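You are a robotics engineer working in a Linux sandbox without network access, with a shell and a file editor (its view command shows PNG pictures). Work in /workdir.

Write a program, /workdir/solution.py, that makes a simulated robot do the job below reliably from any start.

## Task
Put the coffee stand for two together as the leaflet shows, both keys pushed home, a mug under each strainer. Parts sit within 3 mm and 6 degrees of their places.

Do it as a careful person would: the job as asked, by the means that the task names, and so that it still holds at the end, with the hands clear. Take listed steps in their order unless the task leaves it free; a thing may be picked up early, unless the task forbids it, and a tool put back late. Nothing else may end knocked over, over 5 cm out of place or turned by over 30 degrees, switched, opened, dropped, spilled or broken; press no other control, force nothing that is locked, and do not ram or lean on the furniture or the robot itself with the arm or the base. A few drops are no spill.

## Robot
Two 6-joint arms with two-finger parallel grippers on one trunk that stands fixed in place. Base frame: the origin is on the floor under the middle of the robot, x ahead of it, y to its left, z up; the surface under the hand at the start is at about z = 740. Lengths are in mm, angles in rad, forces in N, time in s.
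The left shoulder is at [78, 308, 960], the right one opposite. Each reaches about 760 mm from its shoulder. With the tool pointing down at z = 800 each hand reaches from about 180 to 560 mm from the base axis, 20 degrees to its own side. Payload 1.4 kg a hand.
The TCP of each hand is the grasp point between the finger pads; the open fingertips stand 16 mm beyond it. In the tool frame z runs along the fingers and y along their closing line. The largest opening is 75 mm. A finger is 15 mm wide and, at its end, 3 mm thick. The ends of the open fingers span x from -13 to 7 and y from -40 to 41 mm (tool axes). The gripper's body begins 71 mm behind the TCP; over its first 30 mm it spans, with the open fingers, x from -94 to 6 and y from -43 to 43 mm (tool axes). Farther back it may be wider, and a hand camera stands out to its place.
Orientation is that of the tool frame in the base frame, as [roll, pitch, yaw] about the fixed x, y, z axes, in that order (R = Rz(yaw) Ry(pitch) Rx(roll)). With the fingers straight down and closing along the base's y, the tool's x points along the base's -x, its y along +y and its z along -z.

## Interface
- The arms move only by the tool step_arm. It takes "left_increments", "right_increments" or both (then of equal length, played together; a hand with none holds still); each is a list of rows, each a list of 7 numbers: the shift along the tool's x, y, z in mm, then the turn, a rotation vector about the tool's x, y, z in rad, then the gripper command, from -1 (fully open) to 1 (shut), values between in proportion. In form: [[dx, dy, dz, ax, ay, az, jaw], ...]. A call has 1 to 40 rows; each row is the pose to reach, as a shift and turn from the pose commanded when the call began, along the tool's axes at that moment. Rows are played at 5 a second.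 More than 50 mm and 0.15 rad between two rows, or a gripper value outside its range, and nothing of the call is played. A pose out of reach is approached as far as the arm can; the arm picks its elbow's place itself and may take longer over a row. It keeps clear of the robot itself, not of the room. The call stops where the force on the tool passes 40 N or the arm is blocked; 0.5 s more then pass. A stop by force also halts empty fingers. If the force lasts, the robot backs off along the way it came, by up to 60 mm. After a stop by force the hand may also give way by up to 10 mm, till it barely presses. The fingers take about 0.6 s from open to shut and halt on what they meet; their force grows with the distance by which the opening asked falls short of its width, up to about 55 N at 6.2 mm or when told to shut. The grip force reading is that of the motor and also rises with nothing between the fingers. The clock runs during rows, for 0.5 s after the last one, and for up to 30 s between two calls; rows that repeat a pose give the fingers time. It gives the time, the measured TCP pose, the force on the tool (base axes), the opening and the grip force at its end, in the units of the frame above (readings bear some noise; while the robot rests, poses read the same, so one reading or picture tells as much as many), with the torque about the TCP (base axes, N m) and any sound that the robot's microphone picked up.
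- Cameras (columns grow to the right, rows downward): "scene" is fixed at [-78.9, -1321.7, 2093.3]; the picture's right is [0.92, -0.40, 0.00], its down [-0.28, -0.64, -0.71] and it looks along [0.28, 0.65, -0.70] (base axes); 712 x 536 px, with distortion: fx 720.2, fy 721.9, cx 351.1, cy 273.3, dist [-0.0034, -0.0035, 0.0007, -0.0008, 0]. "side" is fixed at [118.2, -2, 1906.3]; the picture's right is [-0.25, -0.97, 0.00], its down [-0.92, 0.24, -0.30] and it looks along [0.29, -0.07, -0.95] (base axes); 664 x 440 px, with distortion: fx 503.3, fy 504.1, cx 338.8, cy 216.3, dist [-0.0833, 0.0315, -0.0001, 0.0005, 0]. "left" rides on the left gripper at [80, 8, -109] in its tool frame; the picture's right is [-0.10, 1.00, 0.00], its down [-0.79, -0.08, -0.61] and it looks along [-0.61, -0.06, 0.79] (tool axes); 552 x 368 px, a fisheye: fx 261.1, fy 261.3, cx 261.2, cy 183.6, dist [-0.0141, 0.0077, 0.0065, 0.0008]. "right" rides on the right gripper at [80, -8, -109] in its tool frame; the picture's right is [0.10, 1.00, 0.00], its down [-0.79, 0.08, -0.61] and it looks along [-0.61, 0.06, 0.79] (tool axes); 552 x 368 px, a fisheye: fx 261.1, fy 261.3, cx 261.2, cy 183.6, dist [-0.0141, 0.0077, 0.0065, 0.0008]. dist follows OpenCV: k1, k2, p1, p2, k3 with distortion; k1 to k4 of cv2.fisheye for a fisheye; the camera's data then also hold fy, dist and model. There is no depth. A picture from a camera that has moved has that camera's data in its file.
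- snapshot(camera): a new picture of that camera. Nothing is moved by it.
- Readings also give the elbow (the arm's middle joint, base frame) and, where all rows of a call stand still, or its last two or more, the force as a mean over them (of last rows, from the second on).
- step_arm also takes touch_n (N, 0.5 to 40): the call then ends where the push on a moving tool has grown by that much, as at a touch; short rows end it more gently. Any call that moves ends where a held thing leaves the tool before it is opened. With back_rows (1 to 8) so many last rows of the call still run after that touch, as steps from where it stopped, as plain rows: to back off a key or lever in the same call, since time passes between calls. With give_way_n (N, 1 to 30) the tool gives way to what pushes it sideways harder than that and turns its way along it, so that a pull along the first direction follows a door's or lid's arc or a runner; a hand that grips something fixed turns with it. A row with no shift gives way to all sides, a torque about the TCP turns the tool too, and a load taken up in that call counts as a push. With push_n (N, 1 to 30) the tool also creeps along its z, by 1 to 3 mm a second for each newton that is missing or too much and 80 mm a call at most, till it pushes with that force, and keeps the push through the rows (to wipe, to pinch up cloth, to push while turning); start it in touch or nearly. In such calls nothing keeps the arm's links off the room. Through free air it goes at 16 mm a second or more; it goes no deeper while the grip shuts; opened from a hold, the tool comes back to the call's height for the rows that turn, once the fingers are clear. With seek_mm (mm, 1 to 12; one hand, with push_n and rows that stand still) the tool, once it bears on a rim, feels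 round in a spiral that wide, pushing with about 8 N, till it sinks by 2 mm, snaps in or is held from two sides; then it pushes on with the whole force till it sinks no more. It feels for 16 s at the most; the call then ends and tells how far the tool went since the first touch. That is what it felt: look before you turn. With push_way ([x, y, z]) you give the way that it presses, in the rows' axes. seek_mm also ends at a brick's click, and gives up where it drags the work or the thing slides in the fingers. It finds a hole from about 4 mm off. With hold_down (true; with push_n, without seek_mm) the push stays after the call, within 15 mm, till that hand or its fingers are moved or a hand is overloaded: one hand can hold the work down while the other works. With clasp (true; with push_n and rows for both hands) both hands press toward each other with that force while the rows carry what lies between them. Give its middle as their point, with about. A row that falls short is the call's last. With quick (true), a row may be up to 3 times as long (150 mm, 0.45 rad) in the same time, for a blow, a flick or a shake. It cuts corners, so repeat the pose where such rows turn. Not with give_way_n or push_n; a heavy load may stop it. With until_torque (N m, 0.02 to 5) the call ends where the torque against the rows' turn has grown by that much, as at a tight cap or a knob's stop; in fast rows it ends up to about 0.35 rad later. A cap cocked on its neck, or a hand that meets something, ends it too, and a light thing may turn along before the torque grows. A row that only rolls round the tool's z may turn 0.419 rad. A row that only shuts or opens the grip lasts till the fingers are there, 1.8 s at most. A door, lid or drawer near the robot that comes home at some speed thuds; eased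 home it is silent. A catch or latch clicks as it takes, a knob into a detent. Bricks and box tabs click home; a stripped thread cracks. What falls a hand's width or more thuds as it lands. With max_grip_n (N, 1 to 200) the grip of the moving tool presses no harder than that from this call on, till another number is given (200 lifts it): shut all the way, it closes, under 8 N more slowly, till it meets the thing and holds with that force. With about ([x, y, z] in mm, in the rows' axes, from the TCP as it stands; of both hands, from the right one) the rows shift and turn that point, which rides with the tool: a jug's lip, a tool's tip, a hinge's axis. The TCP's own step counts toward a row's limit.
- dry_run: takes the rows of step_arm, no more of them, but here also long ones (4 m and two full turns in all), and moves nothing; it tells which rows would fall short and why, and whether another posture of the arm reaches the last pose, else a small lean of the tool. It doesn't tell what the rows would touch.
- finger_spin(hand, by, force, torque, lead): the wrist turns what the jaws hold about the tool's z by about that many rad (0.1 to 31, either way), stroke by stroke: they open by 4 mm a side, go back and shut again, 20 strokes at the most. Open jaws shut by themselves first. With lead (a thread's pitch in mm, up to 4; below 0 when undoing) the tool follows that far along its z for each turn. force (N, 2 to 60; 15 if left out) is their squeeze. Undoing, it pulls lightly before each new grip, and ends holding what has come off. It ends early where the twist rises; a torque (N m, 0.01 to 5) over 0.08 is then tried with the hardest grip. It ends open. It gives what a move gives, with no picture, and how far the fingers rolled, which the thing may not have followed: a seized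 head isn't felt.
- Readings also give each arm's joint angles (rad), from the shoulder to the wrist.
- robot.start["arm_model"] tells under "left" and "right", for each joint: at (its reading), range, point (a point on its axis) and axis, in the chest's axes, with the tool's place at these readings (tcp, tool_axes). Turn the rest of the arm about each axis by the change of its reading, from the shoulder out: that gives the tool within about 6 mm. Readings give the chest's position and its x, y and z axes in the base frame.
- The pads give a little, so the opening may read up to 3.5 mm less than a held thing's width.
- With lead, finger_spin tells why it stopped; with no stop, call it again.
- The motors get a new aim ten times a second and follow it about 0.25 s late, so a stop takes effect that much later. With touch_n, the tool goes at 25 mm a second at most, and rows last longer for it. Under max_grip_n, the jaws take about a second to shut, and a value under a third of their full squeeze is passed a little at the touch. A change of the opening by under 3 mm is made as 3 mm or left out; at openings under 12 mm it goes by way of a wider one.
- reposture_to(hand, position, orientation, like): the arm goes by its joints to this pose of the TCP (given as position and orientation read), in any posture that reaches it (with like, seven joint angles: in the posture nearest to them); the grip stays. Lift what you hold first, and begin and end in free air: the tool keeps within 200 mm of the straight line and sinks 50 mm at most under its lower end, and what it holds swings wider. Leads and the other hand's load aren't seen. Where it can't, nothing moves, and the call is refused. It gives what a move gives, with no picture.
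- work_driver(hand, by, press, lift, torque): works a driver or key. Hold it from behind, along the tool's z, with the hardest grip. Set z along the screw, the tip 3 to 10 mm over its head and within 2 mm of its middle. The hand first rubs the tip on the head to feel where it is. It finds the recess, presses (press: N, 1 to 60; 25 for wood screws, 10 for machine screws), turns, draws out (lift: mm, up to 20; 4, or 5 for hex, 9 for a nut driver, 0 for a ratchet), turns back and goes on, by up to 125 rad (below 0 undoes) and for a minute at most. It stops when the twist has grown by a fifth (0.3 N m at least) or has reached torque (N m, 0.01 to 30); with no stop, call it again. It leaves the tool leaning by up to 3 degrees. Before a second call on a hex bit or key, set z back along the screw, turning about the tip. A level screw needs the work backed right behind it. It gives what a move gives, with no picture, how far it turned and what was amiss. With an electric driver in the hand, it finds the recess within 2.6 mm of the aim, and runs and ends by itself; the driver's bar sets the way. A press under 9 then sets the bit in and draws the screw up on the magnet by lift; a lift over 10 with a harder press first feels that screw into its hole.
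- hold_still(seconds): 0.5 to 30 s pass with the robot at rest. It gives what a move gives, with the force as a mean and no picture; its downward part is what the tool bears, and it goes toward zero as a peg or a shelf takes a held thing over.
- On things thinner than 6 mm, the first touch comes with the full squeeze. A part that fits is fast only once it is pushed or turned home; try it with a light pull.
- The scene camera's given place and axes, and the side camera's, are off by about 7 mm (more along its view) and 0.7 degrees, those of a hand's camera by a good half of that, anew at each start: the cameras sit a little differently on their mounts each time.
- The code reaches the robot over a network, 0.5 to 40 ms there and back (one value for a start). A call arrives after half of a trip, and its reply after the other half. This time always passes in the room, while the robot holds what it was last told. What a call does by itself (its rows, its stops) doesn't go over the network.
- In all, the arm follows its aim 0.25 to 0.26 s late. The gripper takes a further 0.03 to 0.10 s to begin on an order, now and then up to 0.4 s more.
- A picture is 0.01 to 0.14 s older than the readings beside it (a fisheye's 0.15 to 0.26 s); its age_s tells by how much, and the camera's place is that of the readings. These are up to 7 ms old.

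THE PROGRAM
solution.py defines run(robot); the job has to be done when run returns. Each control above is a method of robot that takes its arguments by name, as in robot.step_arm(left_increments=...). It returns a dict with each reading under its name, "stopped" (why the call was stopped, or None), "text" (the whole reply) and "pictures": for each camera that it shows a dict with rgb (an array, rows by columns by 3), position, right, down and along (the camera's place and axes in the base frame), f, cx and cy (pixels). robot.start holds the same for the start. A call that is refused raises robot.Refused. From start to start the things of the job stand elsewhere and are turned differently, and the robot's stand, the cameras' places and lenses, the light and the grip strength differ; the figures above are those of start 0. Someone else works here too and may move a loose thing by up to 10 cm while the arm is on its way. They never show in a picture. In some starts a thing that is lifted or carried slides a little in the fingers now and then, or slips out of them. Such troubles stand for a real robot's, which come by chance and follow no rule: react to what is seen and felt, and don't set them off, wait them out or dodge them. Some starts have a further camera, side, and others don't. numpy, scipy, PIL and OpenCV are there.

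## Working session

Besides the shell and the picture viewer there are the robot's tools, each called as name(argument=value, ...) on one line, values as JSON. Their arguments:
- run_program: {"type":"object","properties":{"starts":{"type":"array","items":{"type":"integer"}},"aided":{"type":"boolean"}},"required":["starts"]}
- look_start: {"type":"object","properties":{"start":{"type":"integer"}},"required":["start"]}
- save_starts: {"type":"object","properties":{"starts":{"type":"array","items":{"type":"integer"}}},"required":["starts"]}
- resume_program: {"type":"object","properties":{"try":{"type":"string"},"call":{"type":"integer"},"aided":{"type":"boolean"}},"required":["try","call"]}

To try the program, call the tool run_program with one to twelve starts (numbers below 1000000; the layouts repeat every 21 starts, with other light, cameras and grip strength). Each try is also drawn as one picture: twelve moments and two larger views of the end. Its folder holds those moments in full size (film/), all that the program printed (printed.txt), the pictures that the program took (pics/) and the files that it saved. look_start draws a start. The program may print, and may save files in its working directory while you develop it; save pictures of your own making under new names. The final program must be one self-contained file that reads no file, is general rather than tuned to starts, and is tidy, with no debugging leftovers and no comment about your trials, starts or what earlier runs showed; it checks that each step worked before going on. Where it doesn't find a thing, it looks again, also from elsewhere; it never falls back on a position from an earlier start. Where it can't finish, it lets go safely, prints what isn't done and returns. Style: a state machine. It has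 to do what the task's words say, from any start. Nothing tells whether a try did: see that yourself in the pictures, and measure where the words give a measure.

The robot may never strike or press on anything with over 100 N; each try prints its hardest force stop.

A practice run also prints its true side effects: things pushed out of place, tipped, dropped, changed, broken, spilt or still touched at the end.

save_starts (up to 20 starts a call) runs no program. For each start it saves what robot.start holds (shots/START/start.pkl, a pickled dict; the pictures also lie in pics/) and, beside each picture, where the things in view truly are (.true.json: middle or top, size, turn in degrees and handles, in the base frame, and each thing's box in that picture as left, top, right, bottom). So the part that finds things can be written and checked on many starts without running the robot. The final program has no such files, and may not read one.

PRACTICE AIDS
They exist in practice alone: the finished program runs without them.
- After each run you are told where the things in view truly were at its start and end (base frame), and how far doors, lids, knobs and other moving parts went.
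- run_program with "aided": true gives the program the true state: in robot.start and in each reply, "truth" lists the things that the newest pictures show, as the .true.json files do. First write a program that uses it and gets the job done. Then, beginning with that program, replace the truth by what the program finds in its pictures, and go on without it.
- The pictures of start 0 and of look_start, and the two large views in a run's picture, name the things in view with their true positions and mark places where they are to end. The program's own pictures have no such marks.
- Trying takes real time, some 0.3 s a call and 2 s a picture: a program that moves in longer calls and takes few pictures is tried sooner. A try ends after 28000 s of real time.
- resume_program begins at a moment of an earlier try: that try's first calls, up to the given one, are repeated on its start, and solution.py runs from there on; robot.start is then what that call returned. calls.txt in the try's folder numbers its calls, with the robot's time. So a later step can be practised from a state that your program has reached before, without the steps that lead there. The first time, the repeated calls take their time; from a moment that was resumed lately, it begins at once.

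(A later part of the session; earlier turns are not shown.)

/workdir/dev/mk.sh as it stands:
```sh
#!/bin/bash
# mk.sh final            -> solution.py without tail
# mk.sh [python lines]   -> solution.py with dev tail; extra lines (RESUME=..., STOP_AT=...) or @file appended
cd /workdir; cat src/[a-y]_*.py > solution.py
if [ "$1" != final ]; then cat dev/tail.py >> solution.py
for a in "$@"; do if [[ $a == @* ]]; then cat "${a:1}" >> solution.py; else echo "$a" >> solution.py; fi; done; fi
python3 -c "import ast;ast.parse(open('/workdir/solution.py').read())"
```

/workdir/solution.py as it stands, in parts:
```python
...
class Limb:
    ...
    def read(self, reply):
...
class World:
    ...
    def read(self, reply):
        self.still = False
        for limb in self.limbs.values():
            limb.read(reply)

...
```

```bash
cd /workdir && cat src/m_machine.py
```

```text
# -------------------------------------------------------------------------------------------- state machine

@dataclass(eq=False)
class Seat:
    """A place on the stand, in the frame of the base, with the part that is fitted there and the goes it took."""
    kind: Kind
    local: np.ndarray
    part: Thing = None
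    goes: int = 0


class Assembly:
    """The state machine. Each state is a method that does one step, checks it and gives the next state."""
    PATIENCE = 14  # troubles in a row

    def __init__(self, robot):
        self.robot, self.world = robot, World(robot.start)
        self.arms = {hand: Arm(robot, self.world, hand) for hand in HANDS}
        self.seats = [Seat(KINDS[name], local) for name, places in STEPS for local in places]
        self.base, self.leaflet = self.world.add("base", BASE), self.world.add("leaflet", LEAFLET)
        for seat in sorted(self.seats, key=lambda seat: -seat.kind.shape.radius * (seat.kind.name != "strainer")):
            self.world.add(seat.kind.name, seat.kind.shape)
        self.part = self.move = self.seat = self.watcher = None
        self.avoided, self.readied, self.doubted = [], [], []
        self.inspections = ["crest", None]  # the steps before which the stand is looked over
        self.troubles = self.goes = self.transfers = self.pushes = 0

    def run(self, state=None):
        state = state or self.survey
        while state:
            try:
                state = self.enter(state)
            except (Trouble, self.robot.Refused) as trouble:
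                print("Trouble:", trouble)
                self.troubles += 1
                state = self.recover if self.troubles < self.PATIENCE else self.give_up

    def enter(self, state):
        return state()

    # Seats.

    def open_seats(self, name=None):
        return [seat for seat in self.seats if not seat.part and name in (None, seat.kind.name)]

    def place(self, seat):
        """The pose of a seat, going by the part that bears it."""
        hosts = [other for other in self.seats if other.part and other.kind.name == seat.kind.host]
        if not hosts:
            return self.base.pose @ seat.local
        host = min(hosts, key=lambda other: apart(other.local, seat.local)[0])
        return host.part.pose @ inverse(host.local) @ seat.local

    def misfit(self, part, goal):
        """How far a part is from a pose, in mm and degrees, leaving out the turns that don't change it."""
        angle = apart(goal @ part.kind.twins, part.pose)[1].min()
        if len(part.kind.twins) > 2:
            angle = np.degrees(np.arccos(min(1, goal[:3, Z] @ part.pose[:3, Z])))
        return length((part.pose - goal)[:3] @ [0, 0, part.shape.middle[Z], 1] * [1, 1, 0.7]), angle

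    # Looking.

    def look(self, camera, fingers=False):
        """Takes a picture, learns from it, and searches it for the things that are missing."""
        world = self.world
        if camera in HANDS and not world.still:
            self.arms[camera].rest()
            world.still = True
        view = View(self.robot.snapshot(camera=camera)["pictures"][camera], world.cameras[camera])
        if fingers:
            world.observe(view, world.limbs[camera].fingers)
        view.fits = world.observe(view, [thing for thing in world.present() if thing.shape.clear])
        for thing, fit in view.fits.items():
            if thing.status == "loose":
                world.judge(view, thing, fit)
        if view.fisheye and self.sees(view, self.part) and self.part.status in ("loose", "held"):
            world.turn_right(view, self.part, 20)
        world.map_table(view)
        for thing in world.things:
            if thing.status == "missing" and (sighting := world.spot(view, thing)):
                world.adopt(view, thing, sighting)
        return view

    def sees(self, view, thing):
        return bool(view) and thing in view.fits and view.fits[thing].quality > GOOD_FIT

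    def fixed_cameras(self):
        return sorted(set(self.world.cameras) - set(HANDS), reverse=True)

    def scene(self, hand, *ignored):
        limbs = self.world.limbs
        things = [thing for thing in self.world.present() if thing not in ignored and thing is not limbs[hand].held]
        scene = Scene(things, limbs[OTHER[hand]].balls(margin=ARM_MARGIN))
        if not self.world.named("rack"):
            scene.floor = TABLE + 125
        return scene

    def park(self, hand):
        side, self.watcher = 1 if hand == "left" else -1, None
        goal = pointing(WAIST[hand] + [140, side * 190, 60], side * 55, 20)
        if apart(self.world.limbs[hand].pose, goal)[0] > 30:
            self.arms[hand].travel(goal, self.scene(hand))

    def watch(self, hand, points, beside=None, reserved=()):
        """Brings a free hand's camera to where it shows some points well, and looks. Gives the view, or None.

        It leaves room for the other arm to take its tool to the reserved poses.
        """
        arm, scene = self.arms[hand], self.scene(hand)
        scene.balls = loft(scene.balls, *[self.world.limbs[OTHER[hand]].balls(tool, ARM_MARGIN) for tool in reserved])
        for goal in vantages(self.world, hand, scene, points, beside)[:3]:
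            try:
                arm.travel(goal, self.scene(hand))
                arm.set_gap(75)
                return self.look(hand)
            except Trouble as trouble:
                print("No view:", trouble)
        return None

    def watch_with_either(self, points, beside=None):
        for hand in sorted(HANDS, key=lambda hand: length(points.mean(0) - WAIST[hand])):
            if not self.world.limbs[hand].held:
                if not self.world.limbs[OTHER[hand]].held:
                    self.park(OTHER[hand])
                view = self.watch(hand, points, beside)
                if view:
                    return view
        return None

    def measure_held(self, share=1.0):
        """Sees how the part sits in the fingers, with the other hand's camera too if that is watching or has to."""
        part, hand = self.part, self.world.holder(self.part).hand
        self.world.loosen(part, share)
        if any([self.sees(self.look(camera), part) for camera in (hand, self.watcher) if camera]):
            return
        self.world.loosen(part, 2.5)
        view = self.watch(OTHER[hand], part.points, self.world.cameras[hand].pose[:3, 3])
        seen = self.sees(view, part) | self.sees(self.look(hand), part)
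        self.park(OTHER[hand])
        if not seen:
            raise Trouble(f"the {part.name} doesn't show well in the fingers")

    # Planning.

    def plan(self, part):
        """Plans a part's next move. One that isn't due yet is only moved if it would be hard to take later."""
        seats = self.open_seats(part.name)
        goals = np.array([self.place(seat) for seat in seats]) @ pose(part.kind.short * unit(part.kind.entry))
        before = list(itertools.takewhile(lambda seat: seat not in seats, self.open_seats()))
        self.part, self.move, roomy = part, None, None
        for leeway in (0, 1):
            scene = Scene([thing for thing in self.world.present() if thing is not part])
            scene.leeway = leeway
            planner, stops = Planner(self.world, part, scene, self.avoided), self.world.stops(part)
            scene.shapes += [(seat.kind.shape, self.place(seat)) for seat in before]
            later = Planner(self.world, part, scene, self.avoided).plan(goals, stops) if before else None
            if later and later.cost < 7 and part.status == "loose":
                return None
            self.move = planner.plan(goals, stops, stop_first=bool(before))
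            if later and part.status == "loose" and not (self.move and self.move.cost < later.cost - 1):
                return None
            if self.move and (self.move.ending == "seat" or not self.transfers or part.status == "loose"):
                break
            roomy = self.move = roomy or self.move
        if self.move:
            self.seat = seats[apart(goals, self.move.goal)[0].argmin()]
        return self.move

    def plan_stop(self):
        """Plans to put the held part down wherever that is easiest."""
        part, stops = self.part, self.world.stops(self.part)
        scene = Scene([thing for thing in self.world.present() if thing is not part])
        scene.leeway, self.move, self.troubles = 1, None, self.troubles + 1
        if len(stops):
            planner = Planner(self.world, part, scene)
            costs = planner.costs(stops, (0, 0, self.world.lift(part)), np.isfinite(planner.taking))
            move = planner.cheapest(costs, stops, "stop")
            self.move = move if np.isfinite(move.cost) else None
        return self.move

    def tool_for(self, placed):
        """The pose of the tool that puts the held part at a pose."""
        return placed @ inverse(self.part.frame.local)

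    def goal(self, back=0.0):
        """The pose of the tool that has the held part so far from where the hand is to leave it in its seat."""
        kind, seat = self.part.kind, self.place(self.seat)
        twin = kind.twins[apart(seat @ kind.twins, self.move.goal)[1].argmin()]
        aside = {"key": shift(z=1.3 + max(0, back - 14) / 2), "strainer": shift(y=-min(5, back / 5))}
        return self.tool_for(seat @ twin @ pose((kind.short + back) * unit(kind.entry)) @ aside.get(kind.name, pose()))

    # Taking and leaving.

    def way_out(self, hand, grasp, placed):
        """The pose from which an open hand comes in for a grasp, or to which it leaves."""
        tool, scene = placed @ grasp.tools, self.scene(hand, self.part)
        scene.leeway = 1
        cost, chosen = exit_costs(self.world.limbs[hand].linkage, scene, tool[None], grasp[None])
        return tool @ pose(EXITS[chosen[0] if np.isfinite(cost[0]) else grasp.exits.argmax()])

    def close_in(self, hand, grasp, target):
        """Comes up to a grasp on a target, looks at the part once more, and puts the open fingers round it."""
        arm, part = self.arms[hand], self.part
        arm.set_gap(min(grasp.openings, arm.limb.gap + 0.3))
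        for _ in range(3):
            expected = target()
            arm.travel(self.way_out(hand, grasp, expected), self.scene(hand))
            arm.set_gap(grasp.openings)
            seen = self.sees(self.look(hand), part) or part.status == "fitted"
            distance, angle = apart(expected, target())
            if not seen or part.status == "missing" or distance > 25 or angle > 25:
                raise Trouble(f"the {part.name} isn't where it was")
            if distance < 6 and angle < 6:
                break
        tool, start = target() @ grasp.tools, self.way_out(hand, grasp, target())
        arm.nudge(start)
        arm.glide(between(start, tool, 0.55))
        arm.settle(between(start, tool, 0.55), 1.5, way=unit((tool - start)[:3, 3]))
        arm.glide(tool, 7)
        arm.settle(tool, 1.2)

    def take(self, hand, grasp):
        limb, part = self.world.limbs[hand], self.part
        self.close_in(hand, grasp, lambda: part.pose)
        self.arms[hand].set_gap(0)
        if not -5 < limb.gap - grasp.widths < 7 or limb.gap < 1:
            self.leave(hand, grasp)
            part.frame.shake(spread((5, 5, 0.5), (1, 1, 8)), part.shape.middle)
            raise Trouble(f"the fingers don't hold the {part.name}")
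        self.world.hold(limb, part, grasp)

    def leave(self, hand, grasp):
        """Opens the fingers from a grasp and draws the hand away."""
        arm = self.arms[hand]
        way_out = self.way_out(hand, grasp, arm.limb.pose @ inverse(grasp.tools))
        arm.set_gap(grasp.openings)
        arm.glide(between(arm.limb.pose, way_out, 0.4), 7)
        arm.glide(way_out, 20)

    def let_go(self, status, local, sigmas, parent=None):
        """Leaves the held part, which is then taken to be near a pose."""
        part, limb = self.part, self.world.holder(self.part)
        grasp = replace(limb.grasp, tools=inverse(part.frame.local))
        limb.unload()
        part.put(status, local, sigmas, parent)
        if part.kind.snug:
            self.arms[limb.hand].ease_open(7)
        self.leave(limb.hand, grasp)

    def count_transfer(self):
        self.transfers += 1
        if self.transfers % 7 == 0:
            raise Trouble(f"the {self.part.name} keeps changing hands")

    def lower(self):
        """Leaves the held part at the stop that is planned."""
        arm, part, goal = self.arms[self.move.hand], self.part, self.move.goal
        lift = self.world.lift(part)
        self.park(OTHER[arm.hand])
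        arm.travel(arm.first_in_reach(*shift(z=[lift + 8, lift]) @ self.tool_for(goal)), self.scene(arm.hand))
        self.measure_held()
        arm.settle(shift(z=lift) @ self.tool_for(goal), 1.5)
        arm.glide(shift(z=20 if part.name == "crest" else 11) @ self.tool_for(goal))
        if arm.press(self.tool_for(goal), DOWN, part.frame.local[:3, 3]) > (12 if part.name == "strainer" else 8):
            arm.glide(shift(z=lift) @ self.tool_for(goal))
            raise Trouble(f"the {part.name} meets something on its way down")
        self.let_go("loose", goal, spread((3, 3, 0.5), (0.5, 0.5, 4)))
        part.dropped = False

    # States.

    def survey(self):
        """Finds the things with the fixed cameras, and relates the hands' cameras to them."""
        for hand in HANDS:
            self.park(hand)
        for camera in self.fixed_cameras():
            self.look(camera)
        middle = np.mean([thing.pose[:3, 3] for thing in self.world.present()] or [(500, 0, TABLE)], 0)
        for hand in HANDS:
            toward = middle - WAIST[hand]
            yaw = np.degrees(np.arctan2(toward[Y], toward[X]))
            for swing, roll in ((0, 0), (-20 * np.sign(yaw), 60 * np.sign(yaw))):
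                goal = pose(WAIST[hand]) @ turn(Z, yaw + swing) @ pointing((290, 0, 10), 0, 0, roll)
                self.arms[hand].travel(goal, self.scene(hand))
                self.look(hand, fingers=True)
            self.park(hand)
        return self.locate

    def locate(self):
        """Looks from ever new places until every thing is found and has been seen from near by."""
        world, visited, view = self.world, [np.zeros(3)], None
        self.troubles += 1
        for _ in range(40 if self.troubles < self.PATIENCE else 0):
            if world.doubtful():
                thing = world.doubtful()[0]
                beside = view.frame.pose[:3, 3] if self.sees(view, thing) else None
                thing.looks += 1
                view = self.watch_with_either(thing.points, beside if thing.dropped or thing.looks > 1 else None)
                if thing.status == "loose" and view and thing.looks > 2 and not self.sees(view, thing):
                    thing.lose()
                thing.confirmed |= thing.status == "loose" and (not view or thing.looks > 2)
            elif world.missing():
                visited.append(world.likely_spot(visited))
                again = view and length(visited[-1] - visited[-2]) < 30
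                view = self.watch_with_either(visited[-1][None], view.frame.pose[:3, 3] if again else None)
            else:
                if not world.named("rack"):
                    world.add_fixtures()
                return self.choose
        print("Not found:", ", ".join(thing.name for thing in world.missing()))
        return self.give_up

    def choose(self):
        """Picks the next part in the leaflet's order and plans its first move."""
        world = self.world
        for hand in HANDS:
            self.park(hand)
        for camera in self.fixed_cameras():
            self.look(camera)
            if not world.missing():
                break
        if world.missing() or world.doubtful():
            return self.locate
        name = self.open_seats()[0].kind.name if self.open_seats() else None
        if name in self.inspections:
            self.inspections.remove(name)
            return self.inspect
        if self.doubted:
            return self.reopen
        if not name:
            return None
        for part in world.named("board") + world.named("key") if name == "post" else ():
            if part.status == "loose" and part not in self.readied:
                if self.plan(part):
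                    return self.fetch
                self.readied.append(part)
        parts = [part for part in world.named(name) if part.status == "loose"]
        parts.sort(key=lambda part: (part is not self.part, cdist([part.pose[:3, 3]], list(WAIST.values())).min()))
        for part in parts:
            if self.plan(part):
                return self.fetch
        for part in parts:
            part.confirmed, part.looks = False, 0
        self.troubles += 2
        raise Trouble(f"no way to bring a {name} to its place")

    def fetch(self):
        """Takes the part and lifts it."""
        arm, lift = self.arms[self.move.hand], self.world.lift(self.part)
        self.park(OTHER[arm.hand])
        self.part.hints = [self.part.pose]
        self.take(arm.hand, self.move.grasp)
        clear = shift(z=lift) @ arm.limb.pose
        arm.glide(clear, 9)
        arm.settle(clear, 5, self.part.frame.local[:3, 3])
        return self.carry

    def carry(self):
        """Sees how the part sits in the fingers, and plans from there."""
        self.measure_held()
        if not self.plan(self.part) and not self.plan_stop():
            raise Trouble(f"no way on with the {self.part.name}")
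        return {"seat": self.bring, "stop": self.set_down, "hand": self.hand_over}[self.move.ending]

    def set_down(self):
        """Puts the part down at a stop, to take it anew."""
        part = self.part
        self.count_transfer()
        self.lower()
        self.look(self.move.hand)
        due = part.name == self.open_seats()[0].kind.name
        return self.fetch if due and part.status == "loose" and self.plan(part) else self.choose

    def hand_over(self):
        """Passes the part to the other hand."""
        move, part = self.move, self.part
        giver, taker = self.arms[move.hand], self.arms[OTHER[move.hand]]
        self.count_transfer()
        self.park(taker.hand)
        giver.travel(move.goal @ move.grasp.tools, self.scene(giver.hand))
        giver.settle(move.goal @ move.grasp.tools, 3)
        self.measure_held()
        self.take(taker.hand, move.taker)
        self.leave(giver.hand, move.grasp)
        self.park(giver.hand)
        return self.carry

    def bring(self):
        """Brings the part up to its seat, and the other hand's camera to where it shows the two from another side."""
        arm, part = self.arms[self.move.hand], self.part
        entry = length(part.kind.entry)
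        self.park(OTHER[arm.hand])
        standoffs = [self.goal(back) for back in (entry + 8, entry, part.kind.engagement + 7)]
        arm.travel(arm.first_in_reach(*standoffs), self.scene(arm.hand))
        arm.settle(arm.first_in_reach(*standoffs[1:]), 2)
        self.measure_held()
        way = -part.pose[:3, :3] @ unit(part.kind.entry)
        nose = part.points[part.points @ way > (part.points @ way).max() - (22 if part.kind.snug else 99)]
        if part.name != "dish":
            points, reserved = loft(nose, nose + 0.4 * entry * way), (self.goal(), self.goal(entry / 2))
            if self.watch(OTHER[arm.hand], points, arm.limb.camera.pose[:3, 3], reserved):
                self.watcher = OTHER[arm.hand]
        self.goes = 0
        return self.carry if self.misfit(part, self.place(self.seat))[1] > 20 else self.line_up

    def line_up(self):
        """Holds the part just before the rim of its seat, and measures both again."""
        arm, part = self.arms[self.move.hand], self.part
        before = self.goal(part.kind.engagement + 7)
        arm.glide(before, 8)
        arm.settle(before, 1.8, part.frame.local[:3, 3])
        self.goes += 1
        if self.goes > 6:
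            raise Trouble(f"the {part.name} doesn't go into its seat")
        if self.watcher or self.goes > 1:
            self.measure_held(0.4)
        return self.insert

    def insert(self):
        """Presses the part gently into its seat. If it lands on the rim, or askew, it is lined up anew."""
        arm, part, kind = self.arms[self.move.hand], self.part, self.part.kind
        way = -self.place(self.seat)[:3, :3] @ unit(kind.entry)
        aside = np.cross(way, RANDOM.normal(size=3)) * 0.6 * (kind.snug and self.goes > 2)
        nose = carry(part.frame.local, [-24 * unit(kind.entry) * bool(kind.short)])[0]
        gates, guided = ((kind.engagement,), kind.engagement - 5) if kind.snug else ((kind.engagement, 0), -np.inf)
        if kind.name == "strainer":
            arm.glide(self.goal(14), 6)
        lead = 10 + min(self.goes, 4) * kind.snug + (not kind.snug)
        rocking = kind.snug * (0.3 if kind.name == "board" else 1.3)
        short = arm.press(pose(aside) @ self.goal(), way, nose, gates, guided, -5 * kind.snug, lead, rocking)
        if short > (self.goes - 3 if kind.short else 3):
            self.base.frame.shake(spread((0.5, 0.5, 0), (0, 0, 0.2)))
            return self.line_up
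        self.measure_held(0.4)
        goal = self.goal() @ part.frame.local
        distance, angle = self.misfit(part, pose(0.5 * way * ((part.pose - goal)[:3, 3] @ way)) @ goal)
        tolerance = (6, 6) if kind.snug else (1.3 + 0.2 * self.goes + 0.6 * (kind.name == "dish"), 2.5 + 0.4 * self.goes)
        return self.release if distance < tolerance[0] and angle < tolerance[1] else self.line_up

    def release(self):
        """Lets go of the part in its seat. One that the seat doesn't guide comes to rest flat on it."""
        part, placed = self.part, self.part.pose
        play = spread((4 if part.kind.short else 1.5, 1.5, 1.5), 2)
        if not part.kind.snug:
            middle = shift(z=part.shape.middle[Z])
            seat = self.place(self.seat) @ middle
            placed = seat @ from_twist(to_twist(inverse(seat) @ placed @ middle) * [1, 1, 0, 0, 0, 1]) @ inverse(middle)
            play = spread((1.5, 1.5, 0.5), (0.5, 0.5, 4))
        self.seat.goes += 1
        self.let_go("fitted", inverse(self.base.pose) @ placed, play, self.base.frame)
        self.base.frame.shake(spread((1, 1, 0), (0, 0, 0.4)))
        return self.check

    def drive(self):
        """Pushes a key home by pinching its head against the tenon, which leaves the stand where it is."""
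        part, seat, options = self.part, self.seat, []
        seat.goes += 1
        scene = Scene([thing for thing in self.world.present() if thing is not part])
        scene.leeway = 1
        for hand in HANDS:
            linkage, costs = self.world.limbs[hand].linkage, KEY_PINCHES.costs
            for grasps in (KEY_REACHES, KEY_PINCHES):
                tools = self.place(seat) @ grasps.tools
                costs = costs + np.maximum(posture_costs(linkage, scene, tools, hand_balls(hand, grasps.openings)),
                                           exit_costs(linkage, scene, tools, grasps)[0])
            options.append((costs.min(), hand, costs.argmin()))
        cost, hand, best = min(options)
        if not np.isfinite(cost):
            raise Trouble("no way to push the key home")
        arm, self.move, rise = self.arms[hand], Move(cost, hand, KEY_PINCHES[best], "seat", self.place(seat)), 0
        self.park(OTHER[hand])
        reach, pinch = KEY_REACHES[best], KEY_PINCHES[best]
        for _ in range(3):
            self.close_in(hand, reach, lambda: self.place(seat) @ shift(z=rise))
            arm.close_during(inverse(reach.tools) @ pinch.tools, pinch.widths + 9)
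            arm.settle(self.place(seat) @ shift(z=rise) @ pinch.tools, 1.2)
            out = arm.pinch(pinch.widths + 1.5) - pinch.widths
            self.leave(hand, replace(pinch, openings=np.clip(out + 46, 46, 75)))
            if out > -5:
                part.put("fitted", seat.local @ shift(x=-max(0, out)), spread((3, 0.5, 0.5), 1), self.base.frame)
            if -5 < out < 1.5:
                break
            rise += 2 * np.sign(out)
        self.pushes += 1
        if self.pushes < 12:
            self.doubted += [other for other in self.seats if other.part and other.kind.short and other not in self.doubted]
        return self.check

    def check(self):
        """Measures how the part sits, from more than one side unless its seat guides it, and has it redone if need be."""
        def within(*limits):
            return (self.misfit(part, self.place(seat)) < np.array(limits)).all()

        part, seat = self.part, self.seat
        allowed = np.maximum((part.kind.allowance, 4.2), (2.8, 5.5) if seat.goes > 2 + bool(part.kind.short) else 0)
        view, sights = self.look(self.move.hand if self.move else "left"), 0
        for _ in range(3):
            sights += self.sees(view, part)
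            if sights >= 2 - part.kind.snug and (within(*allowed) or part.kind.short and not within(6, 180)):
                break
            if not within(*allowed):
                part.frame.shake(spread((1, 1, 0.3), (0.3, 0.3, 2)), part.shape.middle)
            view = self.watch_with_either(part.points, view.frame.pose[:3, 3] if view else None)
        if not sights:
            part.lose(*self.place(seat) @ pose(np.outer([0, 0.5, 1], part.kind.entry) * bool(part.kind.short)))
            part.dropped = True
            raise Trouble(f"the {part.name} isn't in its seat")
        if not within(*allowed):
            if part.kind.short and within(30, 15):
                self.troubles += 1
                return self.drive if self.troubles < self.PATIENCE else self.give_up
            part.status = "loose"
            raise Trouble(f"the {part.name} sits badly")
        if part.kind.snug:
            part.put("fitted", seat.local, spread(0.5, 0.15), self.base.frame)
        seat.part, seat.goes, self.avoided, self.troubles, self.transfers = part, 0, [], 0, 0
        return self.choose

    def recover(self):
        """After a trouble: goes on with a part that is still in the fingers, or else looks for it anew."""
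        part, limb = self.part, self.world.holder(self.part) if self.part else None
        if self.move:
            self.avoided.append((self.move.hand, self.move.grasp.tools))
        if limb and self.arms[limb.hand].grips():
            return self.carry
        if limb:
            limb.unload()
            part.lose(*part.hints, *[self.place(seat) for seat in self.open_seats(part.name)])
            part.dropped = True
        elif part and part.status == "fitted" and not self.seat.part:
            return self.check
        elif part and part.status == "loose":
            part.confirmed, part.looks, part.evidence = False, 0, 0
        return self.choose if self.world.named("rack") else self.survey

    def inspect(self):
        """Looks the stand over from both sides. The keys, which slide easily, and what has shifted are checked anew."""
        done = [seat for seat in self.seats if seat.part]
        for seat in done:
            seat.part.frame.shake(spread(0.5, 0.3) if seat.kind.snug else spread((1.5, 1.5, 0.5), (0.7, 0.7, 2)))
        for hand in HANDS:
            self.watch(hand, loft(*[seat.part.points for seat in done]))
            self.park(hand)
        for seat in done:
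            distance, angle = self.misfit(seat.part, self.place(seat))
            if distance > 2.8 or angle > 5.5 or seat.kind.short:
                if seat.kind.name in ("mug", "key", "crest", "strainer"):
                    self.doubted.append(seat)
                else:
                    print(f"Not done: a {seat.kind.name} is {distance:.0f} mm and {angle:.0f} degrees from its place.")
        return self.choose

    def reopen(self):
        """Takes up a seat again, to see how its part sits now."""
        self.seat, self.move = self.doubted.pop(0), None
        self.part, self.seat.part = self.seat.part, None
        self.part.frame.shake(spread((2.5, 0.5, 0.5), 1))
        return self.check

    def give_up(self):
        """Puts down what a hand holds, draws the hands back, and tells what is left to do."""
        for step in (self.put_away, *[partial(self.park, hand) for hand in HANDS]):
            try:
                step()
            except (Trouble, self.robot.Refused) as trouble:
                print("Trouble:", trouble)
        print("Not done:", ", ".join(seat.kind.name for seat in self.open_seats()))
        return None

    def put_away(self):
        limb = self.part and self.world.holder(self.part)
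        if limb and self.plan_stop():
            self.lower()
        elif limb:
            self.arms[limb.hand].press(pose([0, 0, TABLE - limb.pose[Z, 3]]) @ limb.pose, DOWN, (0, 0, 0))
            self.let_go("loose", self.part.pose, spread(5, 5))


def run(robot):
    Assembly(robot).run()
```

```bash
cd /workdir && dev/mk.sh "limit(5400,9)" && python3 -c "import ast;ast.parse(open('solution.py').read())" && wc solution.py && cat src/h_arm.py
```

```text
  2577  15492 134654 solution.py


# --------------------------------------------------------------------------------------------------- motion

LIGHT_GRIP, FULL_GRIP = 3, 200


class Trouble(Exception):
    """A step didn't work out."""


def between(start, end, shares):
    step = to_twist(inverse(start) @ end)
    return start @ from_twist(np.multiply.outer(shares, step))


class Arm:
    """Moves one arm. Its joints are soft, so fine moves are corrected by the readings as they go."""

    def __init__(self, robot, world, hand):
        self.robot, self.world, self.hand, self.limb = robot, world, hand, world.limbs[hand]
        self.aim, self.gap, self.goal = self.limb.reading, self.limb.gap, None

    def send(self, aims, gaps=None, **options):
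        """Commands these poses, and openings with them, in a row each if they allow. Tells whether all were played."""
        starts = np.concatenate([self.aim[None], aims[:-1]])
        distance, angle = apart(starts, aims)
        counts = np.maximum(distance / 48, angle / 8).astype(int) + 1
        aims = np.concatenate([between(*leg, np.arange(1, count + 1) / count) for *leg, count in zip(starts, aims, counts)])
        gaps = np.repeat(np.broadcast_to(self.gap if gaps is None else gaps, counts.shape), counts)
        rows = np.c_[to_twist(inverse(self.aim) @ aims), np.clip(1 - gaps / 37.5, -1, 1)]
        reply = self.robot.step_arm(**{self.hand + "_increments": rows.tolist()}, **options)
        self.world.read(reply)
        played = not reply["stopped"] and "as far as the arm can" not in reply["text"]
        self.aim, self.gap, self.goal = aims[-1] if played else self.limb.reading, gaps[-1], None
        return played

    def play(self, aims):
        played = self.send(aims)
        if self.limb.held and not self.grips():
            raise Trouble(f"the {self.limb.held.name} has left the fingers")
        if not played:
            raise Trouble(f"the {self.hand} arm was stopped")

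    def grips(self):
        return self.limb.gap > self.limb.grasp.widths / 2 - 1

    def rest(self):
        self.play(self.aim[None])

    def set_gap(self, gap):
        if abs(self.gap - gap) > 1.5:
            self.send(np.repeat([self.aim], 3, 0), gap, max_grip_n=FULL_GRIP)

    def close_during(self, step, gap):
        """Narrows the opening while the tool makes a step."""
        shares = np.arange(1, 15) / 14
        self.send(between(self.aim, self.aim @ step, shares), self.gap + shares * (gap - self.gap), max_grip_n=LIGHT_GRIP)

    def pinch(self, width):
        """Shuts the fingers, no harder than it takes to get them to a width, and eases off. Gives the least gap."""
        for force in (LIGHT_GRIP, 12, FULL_GRIP):
            self.send(np.repeat([self.aim], 4, 0), 0, max_grip_n=force)
            if self.limb.gap < width:
                break
        least = self.limb.gap
        self.ease_open(12)
        return least

    def ease_open(self, by):
        """Opens the fingers bit by bit, so that nothing springs back."""
        gaps = np.repeat(self.limb.gap + np.arange(-3, by, 3.2), 3).clip(0, 75)
        self.send(np.repeat([self.aim], len(gaps), 0), gaps)

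    def first_in_reach(self, *goals):
        return next((goal for goal in goals if self.limb.linkage.reach(goal)[1] > 0.03), goals[-1])

    def travel(self, goal, scene):
        """Takes the tool through free space to a pose; the closer the quarters, the slower."""
        linkage = self.limb.linkage
        angles, room = linkage.reach(goal)
        tries = ((22, np.inf), (18, 200), (12, 100), (8, 100)) if room > 0 else ()
        found = next(filter(None, (route(self.limb, scene, angles, *terms) for terms in tries)), None)
        if not found:
            raise Trouble(f"the {self.hand} arm has no free way")
        path, clearance = loft(linkage.true_angles, found[0]), found[1]
        tools = forward(self.hand, path)[0]
        distance, angle = apart(tools[:-1], tools[1:])
        effort = np.r_[0, np.cumsum(np.maximum(distance / 42, angle / 6.2) / (clearance / 24).clip(0.3, 1))]
        marks = np.linspace(0, effort[-1], int(effort[-1]) + 2)[1:]
        aims = np.array([linkage.reading_at(angles) for angles in np.stack([np.interp(marks, effort, q) for q in path.T], 1)])
        aims = np.concatenate([between(self.aim, self.limb.reading, [0.5]), aims])
        for some in np.array_split(aims, len(aims) // 21 + 1):
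            self.play(some)

    def require_near(self, goal, distance):
        """Fine moves aren't checked against the things round the arm, so they have to be small."""
        if (apart(self.limb.pose, goal) > np.array((distance, 24))).any():
            raise Trouble(f"the {self.hand} hand isn't lined up with its work")

    def nudge(self, goal, rows=1, gain=0.7):
        """Commands the step from the last goal to a new one near by, and a share of what the tool still lacked."""
        linkage, reading = self.limb.linkage, self.limb.reading
        self.require_near(goal, 70)
        start = reading if self.goal is None else between(self.goal, reading, gain)
        target = linkage.reading_at(linkage.reach(goal)[0])
        angles = backward(self.hand, self.aim @ inverse(start) @ target)[0]
        aim = forward(self.hand, angles.clip(LOWEST + 0.005, HIGHEST - 0.005))[0]
        distance, angle = apart(self.aim, aim)
        rows = int(max(rows, distance / 15 + 1, angle / 4 + 1))
        self.play(between(self.aim, aim, np.arange(1, rows + 1) / rows))
        self.goal = target

    def settle(self, goal, within, point=(0, 0, 0), way=np.zeros(3)):
        """Corrects the tool's pose until a point that rides with it is within so many mm, or more along a way."""
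        for _ in range(5):
            error = carry(self.limb.pose, [point])[0] - carry(goal, [point])[0]
            if length(error - 0.7 * way * (error @ way)) < within and apart(self.limb.pose, goal)[1] < 0.7 * within:
                break
            self.nudge(goal, 2)

    def glide(self, goal, stride=12):
        """Goes straight to a pose in short steps."""
        start = self.limb.pose
        self.require_near(goal, 140)
        count = int(apart(start, goal)[0] / stride) + 1
        for step in between(start, goal, np.arange(1, count + 1) / count):
            self.nudge(step)

    def rock(self, way, point, degrees):
        """Turns the tool about a line along a way through a point, and takes it round a small circle across that."""
        hinge, first = pose(carry(self.limb.reading, [point])[0]), unit(np.cross(way, RANDOM.normal(size=3)))
        turned = hinge @ from_twist(np.r_[0, 0, 0, way * np.radians(degrees)]) @ inverse(hinge) @ self.aim
        circle = np.array([first, np.cross(way, first), -first, np.cross(first, way), first, 0 * way])
        self.play(pose(2.5 * circle) @ turned)

    def press(self, goal, way, point, gates=(), guided=-np.inf, end=-5, lead=11, rocking=0):
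        """Creeps along a direction through a pose until something holds the tool back, and then eases off.

        Before each gate, a distance from the pose, it waits for a point that rides with the tool to come into line.
        The command runs ahead of the tool by the lead at most. Over the last guided mm the work leads the tool
        sideways, and a push from above may be firmer; held up before that, the tool rocks to and fro by ever more
        steps of so many degrees. With an end of 0, it barely touches down. Gives how far the point stopped short.
        """
        def lack():
            return carry(goal, [point])[0] - carry(self.limb.pose, [point])[0]

        def advance(stride):
            moved = max(0, least - lack() @ way)
            return least - moved, max(0, ahead + stride - 2.5 * moved)

        def most_ahead():
            return 18 if least < guided and way @ DOWN > 0.5 else 4 if least < 3 and not end else lead

        ahead, touching, least, waits = 0, self.aim, lack() @ way, 0
        turns = [rocking * steps for steps in (-4, 3, -2, 1, 0) if rocking]
        while ahead < most_ahead() and least > end:
            if least < guided:
                goal = pose(way * (lack() @ way)) @ between(self.limb.pose, pose(-way * (lack() @ way)) @ goal, 0.7)
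            short, stride = lack() @ way, 3.5
            if any(-1 < short - gate < 5 for gate in gates):
                stride = 2 * (waits > 6 or ahead > 4 or length(lack() - short * way) < 0.7)
            waits = (waits + (not stride)) * (stride < 3)
            if self.goal is not None:
                self.goal = pose(way * ((self.limb.reading - self.goal)[:3, 3] @ way)) @ self.goal
            self.nudge(pose(way * (stride - short)) @ goal, gain=0.5)
            least, ahead = advance(stride)
            while turns and ahead >= lead and least > guided:
                self.rock(way, point, turns.pop())
                least, ahead = advance(0) if least - lack() @ way > 1 else (least, ahead)
                goal = pose(way * (lack() @ way)) @ self.limb.pose
            if ahead < 4.2:
                touching = self.aim
        self.play(between(self.aim, touching, [0.5, 1]))
        return least
```

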